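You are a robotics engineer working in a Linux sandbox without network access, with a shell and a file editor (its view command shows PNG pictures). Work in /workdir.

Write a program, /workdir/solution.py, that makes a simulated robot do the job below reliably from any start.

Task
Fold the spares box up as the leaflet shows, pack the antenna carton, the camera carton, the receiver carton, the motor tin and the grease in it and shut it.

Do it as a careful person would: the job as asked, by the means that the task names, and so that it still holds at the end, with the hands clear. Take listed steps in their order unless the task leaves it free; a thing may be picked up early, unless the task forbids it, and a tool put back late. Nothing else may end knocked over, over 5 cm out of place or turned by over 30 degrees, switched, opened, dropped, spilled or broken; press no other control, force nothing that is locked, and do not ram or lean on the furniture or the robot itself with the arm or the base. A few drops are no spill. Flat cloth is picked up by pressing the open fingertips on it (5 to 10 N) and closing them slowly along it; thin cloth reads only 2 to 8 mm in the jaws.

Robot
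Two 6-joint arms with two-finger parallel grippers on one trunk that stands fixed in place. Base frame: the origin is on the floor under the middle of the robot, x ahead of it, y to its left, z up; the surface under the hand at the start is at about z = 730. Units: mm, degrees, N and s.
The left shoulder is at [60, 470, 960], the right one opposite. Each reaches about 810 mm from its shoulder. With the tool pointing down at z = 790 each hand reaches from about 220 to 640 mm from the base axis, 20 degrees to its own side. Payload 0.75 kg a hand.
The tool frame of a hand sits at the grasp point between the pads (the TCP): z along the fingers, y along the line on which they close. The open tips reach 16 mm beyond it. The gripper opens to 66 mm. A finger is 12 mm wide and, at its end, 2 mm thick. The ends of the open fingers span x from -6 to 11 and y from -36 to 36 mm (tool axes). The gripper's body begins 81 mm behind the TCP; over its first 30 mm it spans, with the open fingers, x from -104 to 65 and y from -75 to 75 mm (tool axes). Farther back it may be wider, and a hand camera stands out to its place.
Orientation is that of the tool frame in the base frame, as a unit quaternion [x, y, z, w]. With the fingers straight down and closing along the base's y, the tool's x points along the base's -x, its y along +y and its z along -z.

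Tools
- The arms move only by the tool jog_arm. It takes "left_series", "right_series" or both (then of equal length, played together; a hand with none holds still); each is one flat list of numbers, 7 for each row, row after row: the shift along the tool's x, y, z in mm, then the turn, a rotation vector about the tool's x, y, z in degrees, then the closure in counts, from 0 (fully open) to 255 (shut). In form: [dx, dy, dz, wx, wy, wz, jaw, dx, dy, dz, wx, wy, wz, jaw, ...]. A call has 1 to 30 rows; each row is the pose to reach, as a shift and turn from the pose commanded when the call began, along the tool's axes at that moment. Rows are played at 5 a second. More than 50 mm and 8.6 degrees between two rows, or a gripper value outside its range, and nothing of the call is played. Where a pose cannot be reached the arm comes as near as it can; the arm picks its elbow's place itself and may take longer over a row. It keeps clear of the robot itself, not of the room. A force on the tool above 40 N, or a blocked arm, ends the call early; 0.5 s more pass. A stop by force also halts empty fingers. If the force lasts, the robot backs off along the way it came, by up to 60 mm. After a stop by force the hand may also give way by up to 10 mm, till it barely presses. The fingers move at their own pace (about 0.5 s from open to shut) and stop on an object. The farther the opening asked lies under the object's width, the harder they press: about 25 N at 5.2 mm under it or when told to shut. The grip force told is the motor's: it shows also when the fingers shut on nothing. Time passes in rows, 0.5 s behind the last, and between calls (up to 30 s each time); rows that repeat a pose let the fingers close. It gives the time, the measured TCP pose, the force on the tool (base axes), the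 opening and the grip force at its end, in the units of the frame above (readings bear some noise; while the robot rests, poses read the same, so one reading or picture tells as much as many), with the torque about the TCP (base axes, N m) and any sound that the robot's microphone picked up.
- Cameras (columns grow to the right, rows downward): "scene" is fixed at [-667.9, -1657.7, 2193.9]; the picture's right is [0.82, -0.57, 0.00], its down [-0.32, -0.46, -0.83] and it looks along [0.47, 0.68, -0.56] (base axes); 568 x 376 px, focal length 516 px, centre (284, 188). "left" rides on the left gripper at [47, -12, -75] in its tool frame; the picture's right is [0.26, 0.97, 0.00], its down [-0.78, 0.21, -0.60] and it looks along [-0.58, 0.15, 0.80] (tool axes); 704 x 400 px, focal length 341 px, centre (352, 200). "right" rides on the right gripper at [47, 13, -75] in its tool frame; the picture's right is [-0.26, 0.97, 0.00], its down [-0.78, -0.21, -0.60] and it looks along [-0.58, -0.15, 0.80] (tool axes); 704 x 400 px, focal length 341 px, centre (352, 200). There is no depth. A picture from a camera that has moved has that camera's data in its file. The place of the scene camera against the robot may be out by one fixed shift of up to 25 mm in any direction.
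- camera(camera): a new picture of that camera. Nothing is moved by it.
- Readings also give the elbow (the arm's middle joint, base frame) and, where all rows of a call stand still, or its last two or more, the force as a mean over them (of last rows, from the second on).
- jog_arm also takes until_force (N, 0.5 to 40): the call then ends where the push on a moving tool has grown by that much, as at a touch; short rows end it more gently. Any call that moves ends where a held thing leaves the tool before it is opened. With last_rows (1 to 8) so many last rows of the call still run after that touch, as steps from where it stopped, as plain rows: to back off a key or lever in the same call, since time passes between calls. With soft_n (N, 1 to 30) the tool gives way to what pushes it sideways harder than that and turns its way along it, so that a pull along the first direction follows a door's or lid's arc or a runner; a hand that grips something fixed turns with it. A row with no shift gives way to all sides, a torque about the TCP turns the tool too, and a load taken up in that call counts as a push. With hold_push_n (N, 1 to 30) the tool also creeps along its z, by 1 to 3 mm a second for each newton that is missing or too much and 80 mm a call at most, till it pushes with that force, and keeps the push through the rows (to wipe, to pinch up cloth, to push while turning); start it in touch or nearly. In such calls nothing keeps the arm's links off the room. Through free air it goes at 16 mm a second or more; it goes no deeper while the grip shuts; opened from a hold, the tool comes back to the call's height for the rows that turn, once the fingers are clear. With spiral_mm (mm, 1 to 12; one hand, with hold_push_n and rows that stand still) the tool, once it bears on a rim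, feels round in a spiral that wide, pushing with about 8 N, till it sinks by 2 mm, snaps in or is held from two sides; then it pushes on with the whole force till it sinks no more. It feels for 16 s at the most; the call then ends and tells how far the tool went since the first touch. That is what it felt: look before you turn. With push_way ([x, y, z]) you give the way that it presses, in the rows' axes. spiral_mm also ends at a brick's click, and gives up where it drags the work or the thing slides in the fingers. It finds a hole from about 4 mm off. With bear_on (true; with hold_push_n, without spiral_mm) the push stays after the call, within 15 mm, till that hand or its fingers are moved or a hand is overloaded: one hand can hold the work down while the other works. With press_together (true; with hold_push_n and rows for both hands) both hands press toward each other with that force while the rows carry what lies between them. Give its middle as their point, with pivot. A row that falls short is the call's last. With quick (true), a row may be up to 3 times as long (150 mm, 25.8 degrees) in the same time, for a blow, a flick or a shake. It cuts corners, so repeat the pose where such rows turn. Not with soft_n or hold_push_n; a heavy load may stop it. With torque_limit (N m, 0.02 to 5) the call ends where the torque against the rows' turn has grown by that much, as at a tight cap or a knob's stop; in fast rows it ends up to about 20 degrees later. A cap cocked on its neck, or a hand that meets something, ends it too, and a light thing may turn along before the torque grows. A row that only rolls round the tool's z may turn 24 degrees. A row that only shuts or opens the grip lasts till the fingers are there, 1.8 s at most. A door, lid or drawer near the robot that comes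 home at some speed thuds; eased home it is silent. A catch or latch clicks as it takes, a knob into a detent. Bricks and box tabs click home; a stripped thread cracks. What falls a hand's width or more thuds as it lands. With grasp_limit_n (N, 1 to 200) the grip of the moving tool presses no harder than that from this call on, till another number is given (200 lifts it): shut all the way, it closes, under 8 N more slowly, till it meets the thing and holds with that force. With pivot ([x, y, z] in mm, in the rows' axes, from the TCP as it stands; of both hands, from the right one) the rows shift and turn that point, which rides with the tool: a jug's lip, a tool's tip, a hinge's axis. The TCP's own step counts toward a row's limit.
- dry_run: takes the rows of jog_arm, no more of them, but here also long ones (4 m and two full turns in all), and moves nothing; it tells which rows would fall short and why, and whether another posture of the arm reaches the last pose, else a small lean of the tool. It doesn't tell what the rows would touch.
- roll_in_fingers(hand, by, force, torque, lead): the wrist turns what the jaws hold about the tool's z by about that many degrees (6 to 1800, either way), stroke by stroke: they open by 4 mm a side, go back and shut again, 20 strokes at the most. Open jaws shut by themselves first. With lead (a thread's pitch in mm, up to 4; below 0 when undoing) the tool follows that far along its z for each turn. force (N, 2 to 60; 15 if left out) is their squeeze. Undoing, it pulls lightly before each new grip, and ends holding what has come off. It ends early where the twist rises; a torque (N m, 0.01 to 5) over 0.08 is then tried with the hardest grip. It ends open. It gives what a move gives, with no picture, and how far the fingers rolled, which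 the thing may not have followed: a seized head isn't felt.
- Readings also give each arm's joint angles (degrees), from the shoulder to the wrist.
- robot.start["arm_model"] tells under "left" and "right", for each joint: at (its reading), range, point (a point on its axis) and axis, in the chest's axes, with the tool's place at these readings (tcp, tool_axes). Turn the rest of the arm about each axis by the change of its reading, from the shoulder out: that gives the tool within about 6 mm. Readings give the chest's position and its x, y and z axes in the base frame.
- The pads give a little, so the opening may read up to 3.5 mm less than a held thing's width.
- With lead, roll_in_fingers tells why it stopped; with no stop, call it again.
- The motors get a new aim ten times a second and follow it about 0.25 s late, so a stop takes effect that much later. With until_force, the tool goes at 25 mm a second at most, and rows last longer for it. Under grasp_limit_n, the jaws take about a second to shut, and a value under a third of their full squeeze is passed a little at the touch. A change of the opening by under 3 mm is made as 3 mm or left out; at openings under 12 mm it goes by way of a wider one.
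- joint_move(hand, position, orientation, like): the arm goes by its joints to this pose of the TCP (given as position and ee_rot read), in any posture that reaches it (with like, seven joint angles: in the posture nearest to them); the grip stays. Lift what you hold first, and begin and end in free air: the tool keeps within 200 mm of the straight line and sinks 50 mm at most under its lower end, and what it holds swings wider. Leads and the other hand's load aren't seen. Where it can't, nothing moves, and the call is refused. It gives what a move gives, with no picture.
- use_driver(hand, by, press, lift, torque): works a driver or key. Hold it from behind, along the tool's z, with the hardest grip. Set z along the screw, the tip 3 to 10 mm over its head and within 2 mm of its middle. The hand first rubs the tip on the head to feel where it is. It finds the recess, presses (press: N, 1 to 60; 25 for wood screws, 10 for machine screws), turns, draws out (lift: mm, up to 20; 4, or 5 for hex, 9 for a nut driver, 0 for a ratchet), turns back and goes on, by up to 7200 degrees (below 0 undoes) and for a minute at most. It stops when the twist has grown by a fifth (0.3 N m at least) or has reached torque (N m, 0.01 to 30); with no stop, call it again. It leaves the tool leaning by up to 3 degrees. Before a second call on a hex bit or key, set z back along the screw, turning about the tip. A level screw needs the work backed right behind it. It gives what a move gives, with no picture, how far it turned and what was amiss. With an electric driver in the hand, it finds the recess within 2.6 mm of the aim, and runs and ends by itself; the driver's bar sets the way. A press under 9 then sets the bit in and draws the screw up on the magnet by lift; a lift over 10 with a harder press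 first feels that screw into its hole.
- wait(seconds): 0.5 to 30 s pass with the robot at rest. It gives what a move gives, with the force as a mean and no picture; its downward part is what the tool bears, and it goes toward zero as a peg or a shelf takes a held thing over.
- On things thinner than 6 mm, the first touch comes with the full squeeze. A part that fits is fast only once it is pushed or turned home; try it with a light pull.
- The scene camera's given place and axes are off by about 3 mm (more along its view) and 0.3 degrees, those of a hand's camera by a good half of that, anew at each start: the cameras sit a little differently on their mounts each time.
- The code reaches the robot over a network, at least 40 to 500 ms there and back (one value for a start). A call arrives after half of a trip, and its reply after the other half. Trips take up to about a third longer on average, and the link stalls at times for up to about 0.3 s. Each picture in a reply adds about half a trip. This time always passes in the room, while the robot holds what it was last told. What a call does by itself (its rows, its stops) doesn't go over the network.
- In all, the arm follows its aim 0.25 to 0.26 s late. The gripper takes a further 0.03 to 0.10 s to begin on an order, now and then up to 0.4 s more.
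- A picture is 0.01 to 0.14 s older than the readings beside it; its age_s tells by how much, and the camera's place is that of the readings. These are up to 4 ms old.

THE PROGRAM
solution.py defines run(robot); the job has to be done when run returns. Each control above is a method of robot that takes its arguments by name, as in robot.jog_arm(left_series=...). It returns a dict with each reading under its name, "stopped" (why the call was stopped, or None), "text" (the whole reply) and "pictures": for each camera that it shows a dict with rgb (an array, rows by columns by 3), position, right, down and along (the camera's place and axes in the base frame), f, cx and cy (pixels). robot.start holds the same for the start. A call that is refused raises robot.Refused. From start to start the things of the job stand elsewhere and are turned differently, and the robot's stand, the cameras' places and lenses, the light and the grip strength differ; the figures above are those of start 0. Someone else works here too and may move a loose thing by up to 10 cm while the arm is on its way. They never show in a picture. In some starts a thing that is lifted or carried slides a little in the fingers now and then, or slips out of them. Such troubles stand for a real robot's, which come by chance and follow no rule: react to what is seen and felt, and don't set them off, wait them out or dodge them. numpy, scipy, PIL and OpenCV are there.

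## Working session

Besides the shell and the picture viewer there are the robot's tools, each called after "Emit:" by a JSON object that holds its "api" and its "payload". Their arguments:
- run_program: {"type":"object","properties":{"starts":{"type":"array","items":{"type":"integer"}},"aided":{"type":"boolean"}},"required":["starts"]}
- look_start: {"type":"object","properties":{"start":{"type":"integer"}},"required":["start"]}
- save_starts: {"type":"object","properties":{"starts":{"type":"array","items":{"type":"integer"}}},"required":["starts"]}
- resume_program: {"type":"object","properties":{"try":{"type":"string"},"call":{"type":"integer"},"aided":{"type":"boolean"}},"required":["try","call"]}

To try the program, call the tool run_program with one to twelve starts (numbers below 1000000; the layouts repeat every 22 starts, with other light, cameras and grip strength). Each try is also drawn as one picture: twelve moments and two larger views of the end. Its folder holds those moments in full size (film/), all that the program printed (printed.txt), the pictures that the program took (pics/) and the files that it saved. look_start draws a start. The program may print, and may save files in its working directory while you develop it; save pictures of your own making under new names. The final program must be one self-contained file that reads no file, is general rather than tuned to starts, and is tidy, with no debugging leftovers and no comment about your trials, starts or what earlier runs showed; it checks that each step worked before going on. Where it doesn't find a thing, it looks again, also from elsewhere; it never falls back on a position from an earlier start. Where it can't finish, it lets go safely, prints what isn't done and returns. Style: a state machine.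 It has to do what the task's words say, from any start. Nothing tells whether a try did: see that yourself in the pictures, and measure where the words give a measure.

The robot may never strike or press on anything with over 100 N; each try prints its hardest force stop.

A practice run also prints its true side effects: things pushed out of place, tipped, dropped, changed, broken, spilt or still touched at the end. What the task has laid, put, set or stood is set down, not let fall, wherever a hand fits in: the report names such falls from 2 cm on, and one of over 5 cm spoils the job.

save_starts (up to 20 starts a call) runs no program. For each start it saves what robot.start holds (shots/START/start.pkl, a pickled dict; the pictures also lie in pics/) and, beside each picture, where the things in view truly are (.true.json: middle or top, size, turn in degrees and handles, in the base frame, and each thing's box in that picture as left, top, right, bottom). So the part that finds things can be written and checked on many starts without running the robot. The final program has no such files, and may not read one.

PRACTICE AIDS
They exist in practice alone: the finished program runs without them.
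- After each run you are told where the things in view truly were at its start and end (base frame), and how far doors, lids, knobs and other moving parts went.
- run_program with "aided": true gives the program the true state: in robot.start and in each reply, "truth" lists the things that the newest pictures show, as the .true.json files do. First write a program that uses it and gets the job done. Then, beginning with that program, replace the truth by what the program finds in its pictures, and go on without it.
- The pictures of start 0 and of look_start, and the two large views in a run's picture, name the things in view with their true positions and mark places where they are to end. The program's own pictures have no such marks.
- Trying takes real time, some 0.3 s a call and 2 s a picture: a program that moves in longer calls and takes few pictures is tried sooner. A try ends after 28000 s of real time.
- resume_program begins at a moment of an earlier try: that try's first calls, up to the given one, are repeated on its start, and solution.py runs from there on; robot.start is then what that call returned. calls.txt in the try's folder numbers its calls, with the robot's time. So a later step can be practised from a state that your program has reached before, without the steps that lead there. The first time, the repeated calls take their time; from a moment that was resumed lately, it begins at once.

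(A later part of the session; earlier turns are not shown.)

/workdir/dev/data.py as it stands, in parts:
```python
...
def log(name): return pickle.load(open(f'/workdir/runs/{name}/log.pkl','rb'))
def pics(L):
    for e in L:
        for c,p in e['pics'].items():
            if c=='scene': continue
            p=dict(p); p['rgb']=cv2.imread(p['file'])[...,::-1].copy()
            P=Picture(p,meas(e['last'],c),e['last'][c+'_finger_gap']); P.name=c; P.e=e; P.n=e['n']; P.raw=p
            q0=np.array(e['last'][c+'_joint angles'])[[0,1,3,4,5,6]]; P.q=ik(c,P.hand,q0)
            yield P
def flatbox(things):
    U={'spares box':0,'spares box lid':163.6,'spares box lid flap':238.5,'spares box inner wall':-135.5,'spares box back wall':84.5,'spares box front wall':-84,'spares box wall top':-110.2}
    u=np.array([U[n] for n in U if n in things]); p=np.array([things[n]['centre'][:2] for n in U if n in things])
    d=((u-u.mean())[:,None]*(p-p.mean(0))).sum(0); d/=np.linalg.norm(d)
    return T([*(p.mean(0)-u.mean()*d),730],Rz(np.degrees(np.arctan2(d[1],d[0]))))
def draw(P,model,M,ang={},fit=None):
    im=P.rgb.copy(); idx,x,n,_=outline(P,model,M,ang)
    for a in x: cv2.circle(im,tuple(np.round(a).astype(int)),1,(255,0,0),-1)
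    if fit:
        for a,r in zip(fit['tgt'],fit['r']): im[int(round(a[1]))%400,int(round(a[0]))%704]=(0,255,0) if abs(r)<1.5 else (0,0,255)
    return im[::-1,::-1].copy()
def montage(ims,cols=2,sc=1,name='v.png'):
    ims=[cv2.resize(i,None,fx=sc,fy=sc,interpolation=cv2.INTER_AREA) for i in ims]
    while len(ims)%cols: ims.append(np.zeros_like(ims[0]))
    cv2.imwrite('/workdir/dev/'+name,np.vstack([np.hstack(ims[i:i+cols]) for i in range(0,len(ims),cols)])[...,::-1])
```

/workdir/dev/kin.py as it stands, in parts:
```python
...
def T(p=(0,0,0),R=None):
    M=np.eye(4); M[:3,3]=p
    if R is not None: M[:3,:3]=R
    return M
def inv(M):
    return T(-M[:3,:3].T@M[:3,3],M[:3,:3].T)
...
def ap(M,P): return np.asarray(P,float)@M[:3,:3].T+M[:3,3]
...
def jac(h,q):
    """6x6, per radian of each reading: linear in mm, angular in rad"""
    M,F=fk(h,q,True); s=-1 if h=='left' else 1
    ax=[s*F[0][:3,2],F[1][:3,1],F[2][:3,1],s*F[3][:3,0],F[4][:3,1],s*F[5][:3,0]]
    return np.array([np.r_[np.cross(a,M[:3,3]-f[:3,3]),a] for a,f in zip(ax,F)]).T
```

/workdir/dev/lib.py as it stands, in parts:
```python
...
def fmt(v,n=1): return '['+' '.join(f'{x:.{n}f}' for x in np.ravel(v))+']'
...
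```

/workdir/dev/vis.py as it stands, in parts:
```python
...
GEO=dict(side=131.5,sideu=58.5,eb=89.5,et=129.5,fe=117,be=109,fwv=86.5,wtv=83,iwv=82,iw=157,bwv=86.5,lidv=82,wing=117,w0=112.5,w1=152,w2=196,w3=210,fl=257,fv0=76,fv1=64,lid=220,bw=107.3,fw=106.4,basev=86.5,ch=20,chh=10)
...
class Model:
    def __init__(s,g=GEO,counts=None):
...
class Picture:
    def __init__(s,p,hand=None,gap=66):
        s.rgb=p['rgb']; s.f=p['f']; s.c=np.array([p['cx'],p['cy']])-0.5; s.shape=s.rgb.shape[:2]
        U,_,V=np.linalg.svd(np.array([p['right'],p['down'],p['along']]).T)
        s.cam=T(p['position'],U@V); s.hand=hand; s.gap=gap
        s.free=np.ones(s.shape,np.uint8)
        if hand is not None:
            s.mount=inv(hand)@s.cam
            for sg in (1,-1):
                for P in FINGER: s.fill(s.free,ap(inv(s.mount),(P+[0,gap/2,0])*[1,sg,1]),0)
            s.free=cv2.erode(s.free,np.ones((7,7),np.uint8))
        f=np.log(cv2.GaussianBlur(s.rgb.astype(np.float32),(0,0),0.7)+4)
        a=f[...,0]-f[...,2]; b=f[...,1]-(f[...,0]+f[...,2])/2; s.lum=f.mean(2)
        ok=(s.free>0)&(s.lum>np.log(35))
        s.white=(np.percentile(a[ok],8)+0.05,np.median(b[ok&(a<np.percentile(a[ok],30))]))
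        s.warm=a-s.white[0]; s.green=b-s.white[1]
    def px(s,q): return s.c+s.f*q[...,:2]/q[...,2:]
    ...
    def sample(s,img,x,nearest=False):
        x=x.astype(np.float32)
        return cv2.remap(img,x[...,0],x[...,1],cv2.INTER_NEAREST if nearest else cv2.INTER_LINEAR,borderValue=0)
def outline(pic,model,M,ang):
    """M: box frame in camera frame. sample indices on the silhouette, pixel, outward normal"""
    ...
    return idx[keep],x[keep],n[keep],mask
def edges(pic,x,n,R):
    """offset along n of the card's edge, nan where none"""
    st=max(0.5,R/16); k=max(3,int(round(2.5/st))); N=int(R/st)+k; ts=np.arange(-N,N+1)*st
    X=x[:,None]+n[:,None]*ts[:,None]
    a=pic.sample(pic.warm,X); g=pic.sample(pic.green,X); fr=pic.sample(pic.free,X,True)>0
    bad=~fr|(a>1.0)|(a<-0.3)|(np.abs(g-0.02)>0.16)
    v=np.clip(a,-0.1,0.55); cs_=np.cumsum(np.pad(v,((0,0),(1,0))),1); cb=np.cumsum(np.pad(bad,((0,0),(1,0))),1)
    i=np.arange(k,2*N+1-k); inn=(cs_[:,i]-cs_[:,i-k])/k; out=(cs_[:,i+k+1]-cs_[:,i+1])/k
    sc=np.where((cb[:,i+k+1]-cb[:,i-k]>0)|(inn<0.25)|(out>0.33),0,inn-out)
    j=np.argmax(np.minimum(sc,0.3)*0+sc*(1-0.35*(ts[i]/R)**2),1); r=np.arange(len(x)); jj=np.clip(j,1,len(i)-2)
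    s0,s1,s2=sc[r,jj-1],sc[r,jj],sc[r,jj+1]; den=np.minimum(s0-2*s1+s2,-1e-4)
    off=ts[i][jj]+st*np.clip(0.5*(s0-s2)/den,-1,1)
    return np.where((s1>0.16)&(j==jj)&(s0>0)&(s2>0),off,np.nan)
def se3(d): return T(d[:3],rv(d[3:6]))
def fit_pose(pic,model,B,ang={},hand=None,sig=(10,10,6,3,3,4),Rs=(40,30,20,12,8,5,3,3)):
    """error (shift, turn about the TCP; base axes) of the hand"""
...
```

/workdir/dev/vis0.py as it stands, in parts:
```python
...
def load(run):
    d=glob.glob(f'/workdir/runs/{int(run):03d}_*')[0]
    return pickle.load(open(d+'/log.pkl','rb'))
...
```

```bash
cd /workdir/dev; cat > /tmp/ba.py <<'E'
import sys; sys.path.insert(0,'/workdir/dev')
from data import *
import vis,time
Ps=[]
for s in (0,3,8,11,17,19):
    L=log(f'053_start{s}'); B=flatbox(L[-1]['things'])
    for P in pics(L):
        P.B=B; P.s=s; P.rgb=None; P.lum=None; P.raw=None; Ps.append(P)
g=dict(GEO); g.update(fl=256,lid=219.5)
keys=['side','sideu','eb','et','fe','be','fwv','wtv','iwv','iw','bwv','lidv','wing','w0','w1','w2','w3','fl','fv0','fv1','ch','chh']
for it in range(7):
    model=Model(g); counts=model.counts
    mods=[Model({**g,k:g[k]+0.1},counts) for k in keys]
    A=np.zeros((len(keys),)*2); b=np.zeros(len(keys)); fr=[]; allr=[]
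    for P in Ps:
        f=fit_pose(P,model,P.B,Rs=(40,30,20,12,8,6,5) if it<3 else (40,30,20,12,8,5,3,3))
        if f is None: continue
        fr.append(f['good']/f['n'])
        if f['good']/f['n']<0.5: continue
        M=f['M']; idx=f['idx']; X=model.pts[idx]
        res=lambda M,X:((P.px(ap(M,X))-f['tgt'])*f['nn']).sum(1)
        r=res(M,X); Jp=np.array([(res(se3(e*0.01)@M,X)-r)/0.01 for e in np.eye(6)]).T
        Jg=np.array([(res(M,m.pts[idx])-r)/0.1 for m in mods]).T
        w=1/(1+(r/1.0)**2)
        App=Jp.T@(Jp*w[:,None])+np.eye(6)*0.01; Apg=Jp.T@(Jg*w[:,None]); K=np.linalg.solve(App,np.c_[Apg,Jp.T@(w*r)])
        A+=Jg.T@(Jg*w[:,None])-Apg.T@K[:,:-1]; b+=Jg.T@(w*r)-Apg.T@K[:,-1]; allr.append(r)
    A+=np.eye(len(keys))*5
    for k,v in (('side',132.0),('iw',157)):
        i=keys.index(k); A[i,i]+=1e4*(k=='side'); b[i]+=1e4*(g[k]-v)*(k=='side')
    d=-np.linalg.solve(A,b)
    for k,x in zip(keys,d): g[k]=round(g[k]+x,2)
    print(it,f'inl {np.median(fr):.2f} low {np.sum(np.array(fr)<0.6)} mad {np.median(np.abs(np.concatenate(allr))):.3f}',{k:float(g[k]) for k in keys})
E
time python /tmp/ba.py
```

```text
0 inl 0.70 low 55 mad 0.331 {'side': 131.99, 'sideu': 58.92, 'eb': 89.7, 'et': 130.03, 'fe': 117.78, 'be': 109.9, 'fwv': 86.82, 'wtv': 83.76, 'iwv': 82.62, 'iw': 157.66, 'bwv': 87.05, 'lidv': 82.91, 'wing': 118.93, 'w0': 111.5, 'w1': 152.98, 'w2': 197.93, 'w3': 212.46, 'fl': 256.02, 'fv0': 77.03, 'fv1': 65.32, 'ch': 20.06, 'chh': 10.0}
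1 inl 0.73 low 41 mad 0.150 {'side': 131.99, 'sideu': 59.05, 'eb': 89.7, 'et': 130.08, 'fe': 118.17, 'be': 110.08, 'fwv': 86.99, 'wtv': 84.07, 'iwv': 82.8, 'iw': 157.99, 'bwv': 87.22, 'lidv': 83.08, 'wing': 119.29, 'w0': 110.96, 'w1': 153.41, 'w2': 198.31, 'w3': 213.03, 'fl': 256.21, 'fv0': 77.32, 'fv1': 65.63, 'ch': 19.99, 'chh': 10.01}
2 inl 0.74 low 43 mad 0.127 {'side': 131.99, 'sideu': 59.23, 'eb': 89.72, 'et': 130.09, 'fe': 118.36, 'be': 110.16, 'fwv': 87.49, 'wtv': 84.25, 'iwv': 82.89, 'iw': 158.19, 'bwv': 87.35, 'lidv': 83.17, 'wing': 119.38, 'w0': 110.63, 'w1': 153.66, 'w2': 198.46, 'w3': 213.23, 'fl': 256.33, 'fv0': 77.41, 'fv1': 65.69, 'ch': 19.97, 'chh': 10.02}
3 inl 0.74 low 44 mad 0.120 {'side': 132.0, 'sideu': 59.29, 'eb': 89.75, 'et': 130.1, 'fe': 118.5, 'be': 110.17, 'fwv': 87.6, 'wtv': 84.36, 'iwv': 82.98, 'iw': 158.33, 'bwv': 87.38, 'lidv': 83.17, 'wing': 119.4, 'w0': 110.41, 'w1': 153.75, 'w2': 198.49, 'w3': 213.28, 'fl': 256.37, 'fv0': 77.43, 'fv1': 65.71, 'ch': 20.01, 'chh': 10.02}
4 inl 0.73 low 44 mad 0.118 {'side': 132.0, 'sideu': 59.27, 'eb': 89.7, 'et': 130.11, 'fe': 118.59, 'be': 110.13, 'fwv': 87.42, 'wtv': 84.46, 'iwv': 83.0, 'iw': 158.43, 'bwv': 87.43, 'lidv': 83.19, 'wing': 119.43, 'w0': 110.22, 'w1': 153.8, 'w2': 198.49, 'w3': 213.3, 'fl': 256.41, 'fv0': 77.45, 'fv1': 65.73, 'ch': 20.01, 'chh': 10.04}
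5 inl 0.75 low 47 mad 0.117 {'side': 132.0, 'sideu': 59.32, 'eb': 89.76, 'et': 130.11, 'fe': 118.64, 'be': 110.13, 'fwv': 87.53, 'wtv': 84.52, 'iwv': 83.04, 'iw': 158.46, 'bwv': 87.44, 'lidv': 83.16, 'wing': 119.42, 'w0': 110.2, 'w1': 153.84, 'w2': 198.48, 'w3': 213.28, 'fl': 256.39, 'fv0': 77.44, 'fv1': 65.71, 'ch': 20.03, 'chh': 10.05}
6 inl 0.74 low 43 mad 0.117 {'side': 132.0, 'sideu': 59.36, 'eb': 89.79, 'et': 130.11, 'fe': 118.72, 'be': 110.11, 'fwv': 87.39, 'wtv': 84.61, 'iwv': 83.05, 'iw': 158.52, 'bwv': 87.42, 'lidv': 83.16, 'wing': 119.42, 'w0': 110.19, 'w1': 153.83, 'w2': 198.46, 'w3': 213.26, 'fl': 256.35, 'fv0': 77.44, 'fv1': 65.71, 'ch': 20.03, 'chh': 10.03}
real	0m32.964s
user	0m32.322s
sys	0m0.306s
```

```bash
cd /workdir/dev; python - <<'E'
import re
s=open('vis.py').read()
s=re.sub(r"GEO=dict\(.*\)\n","GEO=dict(side=132,sideu=59.4,eb=89.8,et=130.1,fe=118.7,be=110.1,fwv=87.4,wtv=84.6,iwv=83.05,iw=158.5,bwv=87.4,lidv=83.15,wing=119.4,w0=110.2,w1=153.8,w2=198.5,w3=213.3,fl=256.4,fv0=77.4,fv1=65.7,lid=220,bw=107.3,fw=106.4,basev=86.5,ch=20,chh=10)\n",s,1)
open('vis.py','w').write(s)
E
cat > /tmp/f.py <<'E'
import sys; sys.path.insert(0,'/workdir/dev')
from data import *
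import time
model=Model(); out=[]; ims=[]
for s in (0,3,8,11,17,19):
    L=log(f'053_start{s}'); B=flatbox(L[-1]['things'])
    for P in sorted(pics(L),key=lambda P:P.name):
        t=time.time(); f=fit_pose(P,model,B)
        if f is None: print(s,P.n,P.name,'none'); continue
        out.append(dict(s=s,call=P.n,h=P.name,q=P.q,H=P.hand,mount=P.mount,B=B,**f))
        if f['good']/f['n']<0.55:
            print(s,P.n,P.name[0],fmt(P.q,0),'d',fmt(f['d']),f['good'],f['n'],f"{f['rms']:.2f}")
            if len(out)%3==0 and len(ims)<6: ims.append(draw(P,model,f['M'],{},f)); print('^')
pickle.dump(out,open('/tmp/fits.pkl','wb')); montage(ims)
print(np.median([o['good']/o['n'] for o in out]),np.median([o['rms'] for o in out]),sum(o['good']/o['n']<0.6 for o in out),len(out))
E
python /tmp/f.py
```

```text
0 13 left none
0 25 l [52 53 44 0 83 52] d [0.6 -2.0 -2.1 0.5 -1.3 -1.0] 72 136 0.29
0 0 right none
0 58 r [41 16 120 57 32 -6] d [-0.4 -3.0 2.6 0.4 0.3 -3.2] 72 143 0.40
^
0 62 r [51 39 77 35 40 29] d [0.3 -0.6 4.8 1.1 0.8 -2.7] 64 158 0.30
0 70 r [46 32 106 70 29 2] d [2.1 -3.0 2.7 0.1 0.8 -3.1] 91 190 0.39
^
3 25 l [22 26 102 44 47 -6] d [-1.4 0.3 0.3 0.4 -3.3 -2.9] 78 151 0.29
8 13 l [51 28 88 11 54 45] d [-1.5 -5.2 6.3 -3.2 -0.1 0.7] 59 124 0.20
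8 21 l [34 39 72 13 61 29] d [1.0 -4.3 8.5 -3.1 -0.5 0.7] 56 108 0.34
^
8 25 l [39 14 127 60 30 -12] d [6.2 2.2 6.2 -1.7 -1.9 2.6] 59 138 0.18
8 29 l [30 20 123 72 37 11] d [9.3 5.4 3.4 -1.3 -2.7 2.8] 48 110 0.33
8 37 l [54 29 102 12 40 -3] d [-1.7 -4.3 6.3 -3.1 0.0 1.3] 55 105 0.27
8 41 left none
8 45 l [45 61 33 9 78 158] d [0.9 -0.0 6.3 -3.4 0.7 -0.7] 52 110 0.35
8 0 r [52 17 75 -0 89 52] d [3.3 -1.9 1.6 -1.0 -0.5 0.4] 36 83 0.34
^
8 6 r [48 19 65 5 99 34] d [1.0 -2.0 -0.9 -1.1 -1.1 0.2] 72 165 0.37
8 9 r [52 15 70 -7 90 36] d [0.6 -1.1 0.8 -1.1 -1.3 0.3] 44 109 0.26
^
8 58 r [54 55 49 5 71 52] d [-0.8 0.1 0.3 -1.2 -1.1 0.9] 56 112 0.30
^
8 66 r [53 31 98 53 28 59] d [-5.6 2.0 -0.8 -1.0 -0.8 1.7] 35 174 0.42
8 70 r [61 39 75 17 46 83] d [-3.2 1.6 -0.8 -0.9 -1.2 1.1] 68 135 0.28
11 8 l [41 -1 90 -5 83 27] d [-4.9 -0.6 -0.8 0.4 3.0 1.6] 23 119 0.31
11 13 l [47 27 107 21 35 31] d [1.3 3.5 -2.9 0.0 3.3 2.9] 30 117 0.27
11 17 l [49 50 67 32 42 29] d [3.1 2.3 -2.3 -0.8 3.6 1.7] 34 91 0.15
11 25 left none
11 29 l [45 45 59 6 70 16] d [-0.0 4.2 -1.8 -0.2 3.5 2.2] 56 106 0.25
11 33 l [36 40 74 29 53 11] d [1.3 1.8 0.1 -1.4 3.5 1.4] 61 150 0.32
11 37 l [65 33 78 5 60 155] d [1.7 9.5 -2.5 1.0 3.6 2.5] 68 155 0.68
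11 41 l [55 45 67 7 59 50] d [1.0 7.8 -3.4 0.2 3.3 2.1] 30 95 0.14
11 45 l [47 38 71 13 60 -0] d [0.6 2.9 -0.5 0.1 3.9 2.1] 70 130 0.24
11 58 r [47 32 92 58 34 4] d [-4.1 1.9 0.1 -0.9 -3.3 -0.1] 70 164 0.13
11 74 r [46 33 91 6 51 -83] d [-3.7 -0.1 -1.4 0.8 -2.3 1.9] 91 208 0.53
11 78 r [63 44 70 9 51 97] d [-4.9 8.6 -0.8 1.0 -2.5 1.9] 21 71 0.09
17 58 r [46 21 111 28 35 25] d [4.3 -6.7 4.0 2.4 2.8 -1.9] 94 177 0.30
17 70 r [54 28 107 75 25 40] d [10.1 -4.9 5.5 2.6 1.6 -2.3] 62 118 0.53
19 29 left none
19 54 right none
19 66 r [45 40 87 45 35 19] d [-3.2 3.0 -4.3 -0.9 -0.3 1.9] 58 138 0.33
19 82 r [40 40 77 43 44 4] d [-3.1 2.3 -4.8 -1.0 -0.5 1.8] 70 155 0.28
0.7320684241866509 0.30675214992431954 42 150<stdin>:3: DeprecationWarning: 'count' is passed as positional argument
```

View /workdir/dev/v.png

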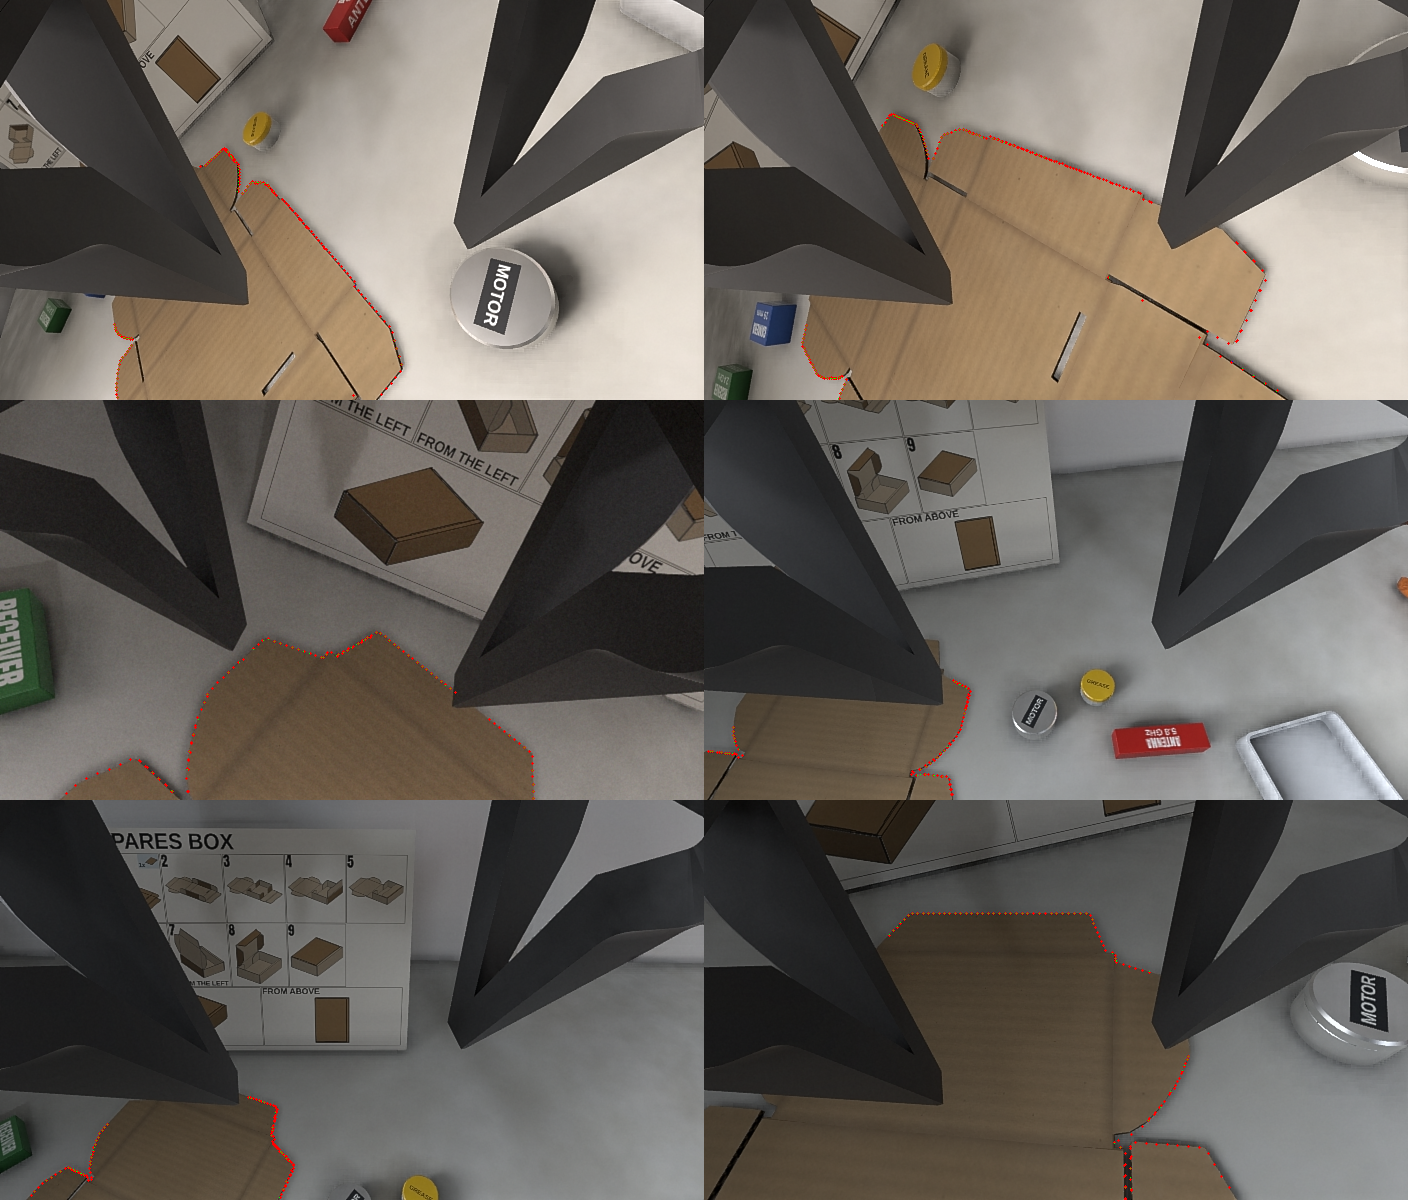

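```bash
cd /workdir/dev; cat > /tmp/e.py <<'E'
import sys; sys.path.insert(0,'/workdir/dev')
from data import *
model=Model(); np.set_printoptions(precision=2,suppress=True,linewidth=200)
for s,n in ((0,58),(8,21),(8,6),(11,13),(11,25),(0,13),(19,29),(8,41)):
    L=log(f'053_start{s}'); B=flatbox(L[-1]['things'])
    for P in pics([e for e in L if e['n']==n]):
        f=fit_pose(P,model,B)
        M=f['M'] if f else inv(P.cam)@B
        idx,x,nn,mask=outline(P,model,M,{})
        ts=np.arange(-6,6.1,1); X=x[:,None]+nn[:,None]*ts[:,None]
        a=P.sample(P.warm,X); g=P.sample(P.green,X); off=edges(P,x,nn,3); bad=np.isnan(off)
        print(s,n,f is not None,fmt(P.white,2),len(idx),bad.sum()); print('  ok ',np.median(a[~bad],0) if (~bad).any() else None);print('  bad',np.median(a[bad],0)); print('  g  ',np.median(g[bad],0))
        inside=(mask>0)&(P.free>0); print('  in',np.percentile(P.warm[inside],[10,50,90]),'out',np.percentile(P.warm[(mask==0)&(P.free>0)],[10,50,90]))
E
python /tmp/e.py
```

```text
0 58 True [0.13 0.00] 145 71
  ok  [ 0.36  0.36  0.36  0.36  0.34  0.29  0.15  0.04 -0.02 -0.02 -0.02 -0.02 -0.02]
  bad [ 0.35  0.35  0.35  0.32  0.29  0.25  0.12  0.01 -0.03 -0.03 -0.03 -0.04 -0.04]
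  g   [0.04 0.04 0.04 0.04 0.03 0.03 0.01 0.   0.   0.   0.   0.   0.  ]
  in [0.32 0.35 0.37] out [-0.05 -0.04 -0.01]
8 21 True [0.11 -0.00] 112 52
  ok  [ 0.36  0.36  0.36  0.36  0.34  0.28  0.17  0.06  0.   -0.02 -0.02 -0.02 -0.02]
  bad [ 0.35  0.35  0.34  0.33  0.3   0.24  0.14  0.04 -0.01 -0.03 -0.03 -0.03 -0.04]
  g   [ 0.03  0.03  0.03  0.03  0.02  0.02  0.01  0.   -0.   -0.   -0.   -0.   -0.  ]
  in [0.33 0.35 0.38] out [-0.05 -0.02  0.14]
8 6 True [0.03 0.01] 155 73
  ok  [ 0.36  0.35  0.35  0.34  0.32  0.26  0.15  0.03 -0.01 -0.03 -0.03 -0.03 -0.03]
  bad [ 0.35  0.35  0.34  0.33  0.3   0.23  0.12  0.01 -0.03 -0.04 -0.04 -0.04 -0.04]
  g   [0.03 0.03 0.03 0.03 0.03 0.02 0.01 0.   0.   0.   0.   0.   0.  ]
  in [0.33 0.35 0.36] out [-0.05 -0.03  0.02]
11 13 True [0.11 0.01] 110 85
  ok  [ 0.36  0.36  0.36  0.35  0.33  0.27  0.17  0.07  0.01 -0.01 -0.02 -0.02 -0.02]
  bad [ 0.33  0.33  0.32  0.3   0.26  0.17  0.07 -0.01 -0.05 -0.05 -0.05 -0.05 -0.05]
  g   [ 0.03  0.03  0.02  0.02  0.01  0.01 -0.01 -0.01 -0.01 -0.01 -0.01 -0.01 -0.01]
  in [0.25 0.29 0.33] out [-0.09 -0.04  0.  ]
11 25 False [0.12 0.01] 144 143
  ok  [ 0.34  0.34  0.34  0.34  0.34  0.32  0.29  0.23  0.15  0.06  0.01 -0.02 -0.03]
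  bad [0.3  0.3  0.3  0.31 0.3  0.3  0.3  0.3  0.3  0.3  0.28 0.28 0.29]
  g   [0.03 0.03 0.03 0.03 0.03 0.03 0.03 0.03 0.03 0.03 0.03 0.03 0.03]
  in [0.26 0.29 0.32] out [-0.1  -0.02  0.35]
0 13 False [0.13 0.02] 101 86
  ok  [ 0.35  0.35  0.35  0.34  0.33  0.28  0.18  0.07  0.01 -0.02 -0.02 -0.02 -0.02]
  bad [ 0.32  0.22  0.12  0.03 -0.01 -0.02 -0.02 -0.02 -0.02 -0.02 -0.02 -0.02 -0.03]
  g   [0.02 0.02 0.01 0.01 0.01 0.   0.   0.   0.   0.   0.   0.   0.01]
  in [0.33 0.35 0.37] out [-0.05 -0.03  0.01]
19 29 False [0.31 0.05] 73 60
  ok  [ 0.34  0.33  0.33  0.33  0.33  0.33  0.3   0.23  0.13  0.04 -0.01 -0.03 -0.05]
  bad [ 0.26  0.14  0.02 -0.02 -0.04 -0.05 -0.05 -0.06 -0.06 -0.06 -0.06 -0.06 -0.06]
  g   [-0.   -0.01 -0.02 -0.02 -0.02 -0.02 -0.02 -0.02 -0.02 -0.02 -0.02 -0.02 -0.02]
  in [0.3  0.33 0.37] out [-0.07 -0.05  0.68]
8 41 False [0.47 0.02] 158 158
  ok  None
  bad [-0.04 -0.04 -0.03 -0.03 -0.04 -0.03 -0.03 -0.04 -0.03 -0.03 -0.04 -0.04 -0.05]
  g   [-0. -0. -0. -0. -0. -0. -0. -0. -0. -0. -0. -0. -0.]
  in [-0.05 -0.02  0.01] out [-0.35 -0.22 -0.14]
```

```bash
cd /workdir/dev; python - <<'E'
s=open('vis.py').read()
a=s.index('def edges'); b=s.index('def se3')
s=s[:a]+'''def edges(pic,x,n,R):
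    """offset along n of the card's edge, nan where none"""
    st=max(0.5,R/16); k=max(3,int(round(3/st))); N=int(R/st)+k+1; ts=np.arange(-N,N+1)*st
    X=x[:,None]+n[:,None]*ts[:,None]
    a=pic.sample(pic.warm,X); g=pic.sample(pic.green,X); fr=pic.sample(pic.free,X,True)>0
    bad=~fr|(a>1.0)|(a<-0.3)|(np.abs(g-0.02)>0.16)
    v=np.clip(a,-0.1,0.5); cs_=np.cumsum(np.pad(v,((0,0),(1,0))),1); cb=np.cumsum(np.pad(bad,((0,0),(1,0))),1)
    i=np.arange(k,2*N+1-k); inn=(cs_[:,i]-cs_[:,i-k])/k; out=(cs_[:,i+k+1]-cs_[:,i+1])/k
    sc=inn-out; ok=(cb[:,i+k+1]-cb[:,i-k]==0)&(inn>0.17)&(out<0.27)&(sc>0.13)
    ok[:,1:-1]&=(sc[:,1:-1]>=sc[:,:-2])&(sc[:,1:-1]>=sc[:,2:]); ok[:,[0,-1]]=False
    j=np.argmax(ok*sc*(1-0.35*(ts[i]/ts[i][-1])**2),1); r=np.arange(len(x)); jj=np.clip(j,1,len(i)-2)
    s0,s1,s2=sc[r,jj-1],sc[r,jj],sc[r,jj+1]; den=np.minimum(s0-2*s1+s2,-1e-4)
    return np.where(ok[r,j],ts[i][jj]+st*np.clip(0.5*(s0-s2)/den,-1,1),np.nan)
'''+s[b:]
s=s.replace("def __init__(s,p,hand=None,gap=66):","def __init__(s,p,hand=None,gap=66,white=None):")
s=s.replace("s.white=(np.percentile(a[ok],8)+0.05,np.median(b[ok&(a<np.percentile(a[ok],30))]))","s.white=white or (np.percentile(a[ok],20)+0.01,np.median(b[ok&(a<np.percentile(a[ok],30))]))")
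open('vis.py','w').write(s)
s=open('data.py').read()
s=s.replace("def pics(L):\n","def pics(L,white=None):\n    white={} if white is None else white\n").replace("e['last'][c+'_finger_gap']); P.name","e['last'][c+'_finger_gap'],white.get(c)); white.setdefault(c,P.white); P.name")
open('data.py','w').write(s)
E
python /tmp/f.py | tail -12; sed -i 's/^g=dict(GEO); g.update.*/g=dict(GEO)/; s/range(7)/range(3,6)/' /tmp/ba.py; python /tmp/ba.py
```

```text
0 0 right none
3 inl 0.99 low 1 mad 0.131 {'side': 132.0, 'sideu': 59.51, 'eb': 89.78, 'et': 130.13, 'fe': 118.65, 'be': 110.19, 'fwv': 87.58, 'wtv': 84.45, 'iwv': 83.02, 'iw': 158.49, 'bwv': 87.35, 'lidv': 83.17, 'wing': 119.49, 'w0': 110.39, 'w1': 153.89, 'w2': 198.65, 'w3': 213.53, 'fl': 256.66, 'fv0': 77.55, 'fv1': 65.77, 'ch': 20.03, 'chh': 10.03}
4 inl 0.99 low 1 mad 0.132 {'side': 132.0, 'sideu': 59.57, 'eb': 89.78, 'et': 130.14, 'fe': 118.58, 'be': 110.26, 'fwv': 87.58, 'wtv': 84.37, 'iwv': 83.0, 'iw': 158.43, 'bwv': 87.33, 'lidv': 83.19, 'wing': 119.5, 'w0': 110.49, 'w1': 153.93, 'w2': 198.72, 'w3': 213.63, 'fl': 256.77, 'fv0': 77.6, 'fv1': 65.77, 'ch': 20.03, 'chh': 10.03}
5 inl 0.98 low 1 mad 0.131 {'side': 132.0, 'sideu': 59.65, 'eb': 89.79, 'et': 130.14, 'fe': 118.53, 'be': 110.29, 'fwv': 87.57, 'wtv': 84.3, 'iwv': 82.99, 'iw': 158.38, 'bwv': 87.33, 'lidv': 83.2, 'wing': 119.5, 'w0': 110.55, 'w1': 153.94, 'w2': 198.76, 'w3': 213.67, 'fl': 256.8, 'fv0': 77.62, 'fv1': 65.77, 'ch': 20.02, 'chh': 10.03}Traceback (most recent call last):
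  File "/tmp/f.py", line 14, in <module>
    pickle.dump(out,open('/tmp/fits.pkl','wb')); montage(ims)
                                                 ~~~~~~~^^^^^
  File "/workdir/dev/data.py", line 28, in montage
    cv2.imwrite('/workdir/dev/'+name,np.vstack([np.hstack(ims[i:i+cols]) for i in range(0,len(ims),cols)])[...,::-1])
                                     ~~~~~~~~~^^^^^^^^^^^^^^^^^^^^^^^^^^^^^^^^^^^^^^^^^^^^^^^^^^^^^^^^^^^^
    return _nx.concatenate(arrs, 0, dtype=dtype, casting=casting)
           ~~~~~~~~~~~~~~~^^^^^^^^^^^^^^^^^^^^^^^^^^^^^^^^^^^^^^^
ValueError: need at least one array to concatenate
```

```bash
cd /workdir/dev; python - <<'E'
import re
s=open('vis.py').read()
s=re.sub(r"GEO=dict\(.*\)\n","GEO=dict(side=132,sideu=59.6,eb=89.8,et=130.1,fe=118.5,be=110.3,fwv=87.5,wtv=84.3,iwv=83,iw=158.4,bwv=87.4,lidv=83.2,wing=119.5,w0=110.6,w1=154,w2=198.8,w3=213.7,fl=256.8,fv0=77.6,fv1=65.8,lid=220,bw=107.3,fw=106.4,basev=86.5,ch=20,chh=10)\n",s,count=1)
open('vis.py','w').write(s)
E
sed -i 's/; montage(ims)//' /tmp/f.py; python /tmp/f.py
cat > /tmp/m.py <<'E'
import sys; sys.path.insert(0,'/workdir/dev')
from data import *
F=pickle.load(open('/tmp/fits.pkl','rb'))
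for s in (0,3,11):
  for o in F:
    if o['s']!=s or o['call']==0 or o['h']!='left' and s!=3: continue
    J=jac(o['h'],o['q']); J=np.vstack([J[:3]*np.pi/180,J[3:]]); Ji=np.linalg.inv(J)
    print(s,o['call'],o['h'][0],fmt(o['q'],0),'d',fmt(o['d']),'dq',fmt(Ji@o['d'],2),'sd',fmt(np.sqrt(np.diag(Ji@o['cov']@Ji.T)),2))
E
python /tmp/m.py
```

```text
0 0 right none
0.9857142857142858 0.3480544753010749 1 155
0 2 l [36 9 83 13 104 22] d [-0.1 1.9 -1.8 0.2 -1.1 -0.6] dq [0.25 -0.67 0.98 -0.97 -1.04 -0.62] sd [0.24 0.24 0.41 0.09 0.30 0.30]
0 5 l [38 4 86 4 94 24] d [-0.8 0.4 -0.6 0.5 -1.3 -0.8] dq [0.67 -0.64 0.84 -1.20 -0.96 -0.20] sd [0.35 0.42 0.81 0.18 0.64 0.44]
0 8 l [41 -1 89 -5 84 27] d [0.1 0.6 0.6 0.5 -1.3 -1.0] dq [0.55 -0.55 0.68 -1.22 -0.81 -0.39] sd [0.43 0.61 1.10 0.28 0.88 0.48]
0 13 l [42 45 63 13 63 37] d [0.8 -0.1 0.2 0.4 -1.1 -1.3] dq [0.22 -0.13 0.14 -0.83 -0.41 -0.91] sd [0.29 0.63 1.40 0.59 1.44 0.72]
0 17 l [39 5 131 55 33 -6] d [-2.1 0.4 -2.4 0.8 -1.5 -1.0] dq [0.83 -0.21 0.51 -0.92 -1.36 -0.31] sd [0.15 0.07 0.16 0.35 0.23 0.43]
0 21 l [20 31 93 51 52 -12] d [-1.5 -0.6 -3.0 1.1 -1.3 -0.7] dq [0.55 -0.25 0.57 -0.91 -1.28 -0.62] sd [0.08 0.10 0.35 0.35 0.29 0.51]
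0 25 l [52 53 44 0 83 52] d [0.4 -1.8 -1.8 0.5 -1.4 -1.1] dq [0.55 0.07 0.20 -1.37 -0.75 -0.37] sd [0.10 0.46 0.76 0.20 0.45 0.22]
0 29 l [47 17 104 11 50 -98] d [1.5 -2.1 -1.1 0.4 -0.4 -1.8] dq [0.18 0.62 -0.79 -0.44 0.35 -1.38] sd [0.20 0.35 0.72 0.31 0.74 0.46]
0 33 l [23 24 101 46 50 24] d [-1.8 -0.4 -3.0 1.1 -1.3 -0.8] dq [0.64 -0.25 0.59 -1.11 -1.31 -0.40] sd [0.14 0.12 0.37 0.41 0.31 0.65]
0 37 l [53 32 83 12 53 130] d [-3.0 -0.5 -2.4 0.5 -1.6 -1.4] dq [0.84 -0.28 0.87 -1.66 -1.15 -0.08] sd [0.10 0.15 0.26 0.16 0.22 0.16]
0 41 l [39 21 105 10 49 75] d [-0.6 -0.3 -1.8 1.1 -1.2 -1.3] dq [0.77 0.05 0.19 -1.93 -0.55 0.51] sd [0.22 0.25 0.62 0.41 0.74 0.53]
0 45 l [60 43 70 2 65 150] d [-1.3 -0.7 -1.0 0.3 -1.3 -1.3] dq [0.62 -0.19 0.57 -1.36 -0.79 -0.15] sd [0.40 0.57 0.51 0.50 0.53 0.16]
3 2 l [36 9 84 13 104 22] d [-1.0 -0.1 2.1 -1.7 -1.5 -3.2] dq [0.31 -1.15 0.81 -0.43 -1.23 -3.35] sd [0.20 0.28 0.44 0.09 0.30 0.24]
3 5 l [39 4 86 4 94 24] d [-0.9 -0.5 3.7 -0.9 -1.6 -3.6] dq [0.40 -1.14 0.64 -0.48 -1.10 -3.25] sd [0.32 0.41 0.65 0.17 0.47 0.40]
3 8 l [42 -1 89 -6 84 27] d [-1.3 -0.1 5.1 -0.2 -1.6 -3.7] dq [0.36 -1.27 0.71 -0.43 -1.10 -3.28] sd [0.49 0.57 0.87 0.33 0.63 0.59]
3 13 l [43 17 120 24 33 23] d [-1.1 -3.1 3.0 -0.4 -2.4 -3.7] dq [0.79 -0.72 0.52 -0.50 -1.27 -3.04] sd [0.17 0.18 0.45 0.44 0.49 0.52]
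3 17 l [42 17 130 57 24 -10] d [-2.5 -1.1 1.5 0.2 -3.0 -3.3] dq [0.99 -0.75 0.78 0.30 -1.58 -3.70] sd [0.25 0.11 0.37 1.02 0.43 0.97]
3 21 l [45 11 116 7 48 40] d [-2.0 -3.0 3.1 -0.9 -1.9 -3.9] dq [0.77 -1.06 0.92 -0.42 -1.53 -3.10] sd [0.12 0.10 0.20 0.13 0.22 0.25]
3 25 l [22 26 102 44 47 -6] d [-1.4 0.3 0.4 0.4 -3.3 -2.9] dq [0.40 -0.85 1.21 -0.14 -1.70 -3.97] sd [0.12 0.06 0.27 0.39 0.22 0.57]
3 29 l [36 8 128 40 35 31] d [-2.9 -0.6 1.6 0.0 -3.1 -3.3] dq [0.88 -1.05 1.11 -0.19 -1.70 -3.39] sd [0.08 0.04 0.14 0.22 0.14 0.28]
3 33 l [47 43 67 8 63 -154] d [-4.0 -5.8 3.2 -0.9 -1.6 -3.7] dq [0.78 -0.78 0.92 -0.12 -1.47 -3.10] sd [0.24 0.37 0.41 0.48 0.31 0.39]
3 37 l [40 7 130 54 31 -22] d [-2.7 -0.4 1.4 -0.2 -3.5 -2.9] dq [0.85 -0.95 1.13 0.88 -1.83 -4.46] sd [0.23 0.08 0.64 1.66 0.49 1.90]
3 41 l [42 32 81 1 66 -84] d [-2.5 -5.3 3.4 -1.0 -1.5 -3.9] dq [0.76 -0.99 1.06 -0.24 -1.73 -3.07] sd [0.49 0.59 1.08 0.75 1.08 1.03]
3 45 l [43 13 120 13 40 66] d [-3.0 -2.8 2.8 -0.6 -2.1 -3.8] dq [0.94 -1.05 1.02 -0.52 -1.55 -2.87] sd [0.08 0.08 0.20 0.13 0.23 0.19]
3 3 r [46 23 64 16 108 34] d [1.2 -6.2 8.9 0.9 2.5 1.0] dq [-1.46 0.32 -1.62 2.03 2.96 -1.64] sd [0.15 0.64 1.26 0.07 0.87 0.31]
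3 6 r [48 19 66 5 99 34] d [-7.2 -1.1 2.0 0.1 1.3 0.3] dq [0.16 -0.61 0.63 1.00 0.76 0.01] sd [1.69 1.96 3.77 1.25 2.72 1.80]
3 9 r [51 14 70 -6 90 36] d [-2.6 -6.6 2.4 0.3 2.1 0.3] dq [-1.15 -0.62 0.22 2.02 1.33 -1.38] sd [1.45 1.63 2.86 1.22 2.00 1.71]
3 50 r [62 31 89 24 36 45] d [2.8 -3.9 7.0 -0.0 2.3 -0.0] dq [-1.26 -0.48 -0.69 2.44 2.90 -1.66] sd [0.06 0.04 0.22 0.26 0.28 0.30]
3 54 r [40 25 99 40 40 12] d [2.4 -3.0 7.9 1.3 1.9 0.1] dq [-1.41 -0.28 -0.79 1.98 2.96 -1.31] sd [0.22 0.36 0.49 0.39 0.55 0.48]
3 58 r [43 26 108 60 31 -6] d [2.9 -1.7 8.6 1.8 1.7 -0.0] dq [-1.41 -0.52 -0.32 1.83 2.73 -1.23] sd [0.17 0.23 0.35 0.59 0.41 0.58]
3 62 r [46 19 117 55 29 -0] d [2.4 -1.6 8.2 1.6 1.9 -0.1] dq [-1.52 -0.60 -0.34 1.87 2.86 -1.34] sd [0.22 0.28 0.34 0.73 0.49 0.71]
3 66 r [49 47 66 12 57 -166] d [-0.1 -7.8 5.0 0.5 2.8 0.1] dq [-1.44 -0.59 0.23 2.94 2.27 -2.32] sd [0.16 0.62 1.36 0.22 1.18 0.20]
3 70 r [43 35 93 43 36 -72] d [-0.7 -2.8 7.6 1.6 1.9 -0.0] dq [-1.09 -0.75 0.34 2.96 2.16 -2.04] sd [0.15 0.19 0.45 0.36 0.47 0.24]
3 74 r [52 40 89 57 29 103] d [4.4 -3.9 6.7 1.1 2.5 0.5] dq [-1.66 -0.17 -0.68 1.63 3.65 -1.03] sd [0.11 0.31 0.98 1.89 0.84 2.10]
3 78 r [50 29 103 44 29 -95] d [-1.0 -3.1 6.8 1.4 2.2 -0.0] dq [-1.20 -0.84 0.50 3.66 2.26 -2.92] sd [0.07 0.06 0.10 0.24 0.18 0.23]
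3 82 r [56 33 87 20 42 -39] d [-1.0 -4.1 6.8 0.5 2.2 -0.1] dq [-0.99 -0.79 0.08 2.70 2.12 -1.77] sd [0.11 0.08 0.23 0.18 0.29 0.24]
11 2 l [35 9 84 13 104 22] d [-2.5 6.0 3.3 -0.8 3.5 1.1] dq [-1.89 0.25 -0.14 2.57 2.37 -0.36] sd [0.26 0.37 0.68 0.11 0.46 0.38]
11 5 l [38 4 86 5 94 23] d [-2.1 4.9 0.9 -0.8 3.5 1.4] dq [-1.88 0.57 -0.65 2.75 2.41 -0.24] sd [0.44 0.78 1.36 0.27 1.03 0.53]
11 8 l [41 -1 90 -5 83 27] d [-3.9 6.0 -2.2 -0.9 3.2 1.8] dq [-1.71 0.00 0.08 2.77 1.77 -0.04] sd [0.95 1.20 1.83 0.73 1.29 1.06]
11 13 l [47 27 107 21 35 31] d [2.2 5.1 -2.1 -0.5 3.6 2.6] dq [-1.83 0.73 -0.67 3.65 2.44 -1.14] sd [0.17 0.05 0.24 0.49 0.32 0.78]
11 17 l [49 50 67 32 42 29] d [4.3 4.0 0.1 -0.8 4.5 1.0] dq [-1.70 1.23 -2.13 3.55 3.99 -0.50] sd [0.18 0.24 0.78 0.49 1.05 0.63]
11 21 l [46 14 117 29 35 24] d [1.5 3.6 -0.9 -0.8 3.8 2.3] dq [-1.88 0.67 -0.55 3.75 2.60 -1.16] sd [0.10 0.06 0.22 0.34 0.23 0.46]
11 25 l [56 53 48 4 75 56] d [1.4 7.6 -2.3 0.3 3.5 1.8] dq [-1.45 0.65 -0.83 2.81 2.39 -0.01] sd [0.10 0.22 0.37 0.20 0.25 0.18]
11 29 l [45 45 59 6 70 16] d [0.5 4.6 -1.1 -0.2 3.7 2.1] dq [-1.30 1.27 -2.14 2.70 3.32 0.43] sd [0.16 0.39 0.88 0.27 0.78 0.45]
11 33 l [36 40 74 29 53 11] d [2.1 2.2 0.3 -1.5 3.7 1.3] dq [-1.34 1.15 -1.70 2.97 2.97 0.16] sd [0.11 0.19 0.44 0.25 0.44 0.35]
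11 37 l [65 33 78 5 60 155] d [2.0 8.4 -3.5 1.4 3.8 2.4] dq [-1.60 0.65 -0.58 2.96 2.78 -0.03] sd [0.24 0.55 0.78 0.33 0.67 0.26]
11 41 l [55 45 67 7 59 50] d [1.9 6.7 -2.9 0.3 3.5 2.3] dq [-1.45 0.73 -0.85 2.79 2.37 0.07] sd [0.11 0.16 0.31 0.25 0.35 0.34]
11 45 l [47 38 71 13 60 -0] d [1.1 4.3 -1.3 -0.3 3.8 1.9] dq [-1.38 0.97 -1.42 2.92 2.83 0.16] sd [0.20 0.14 0.35 0.37 0.30 0.51]
```

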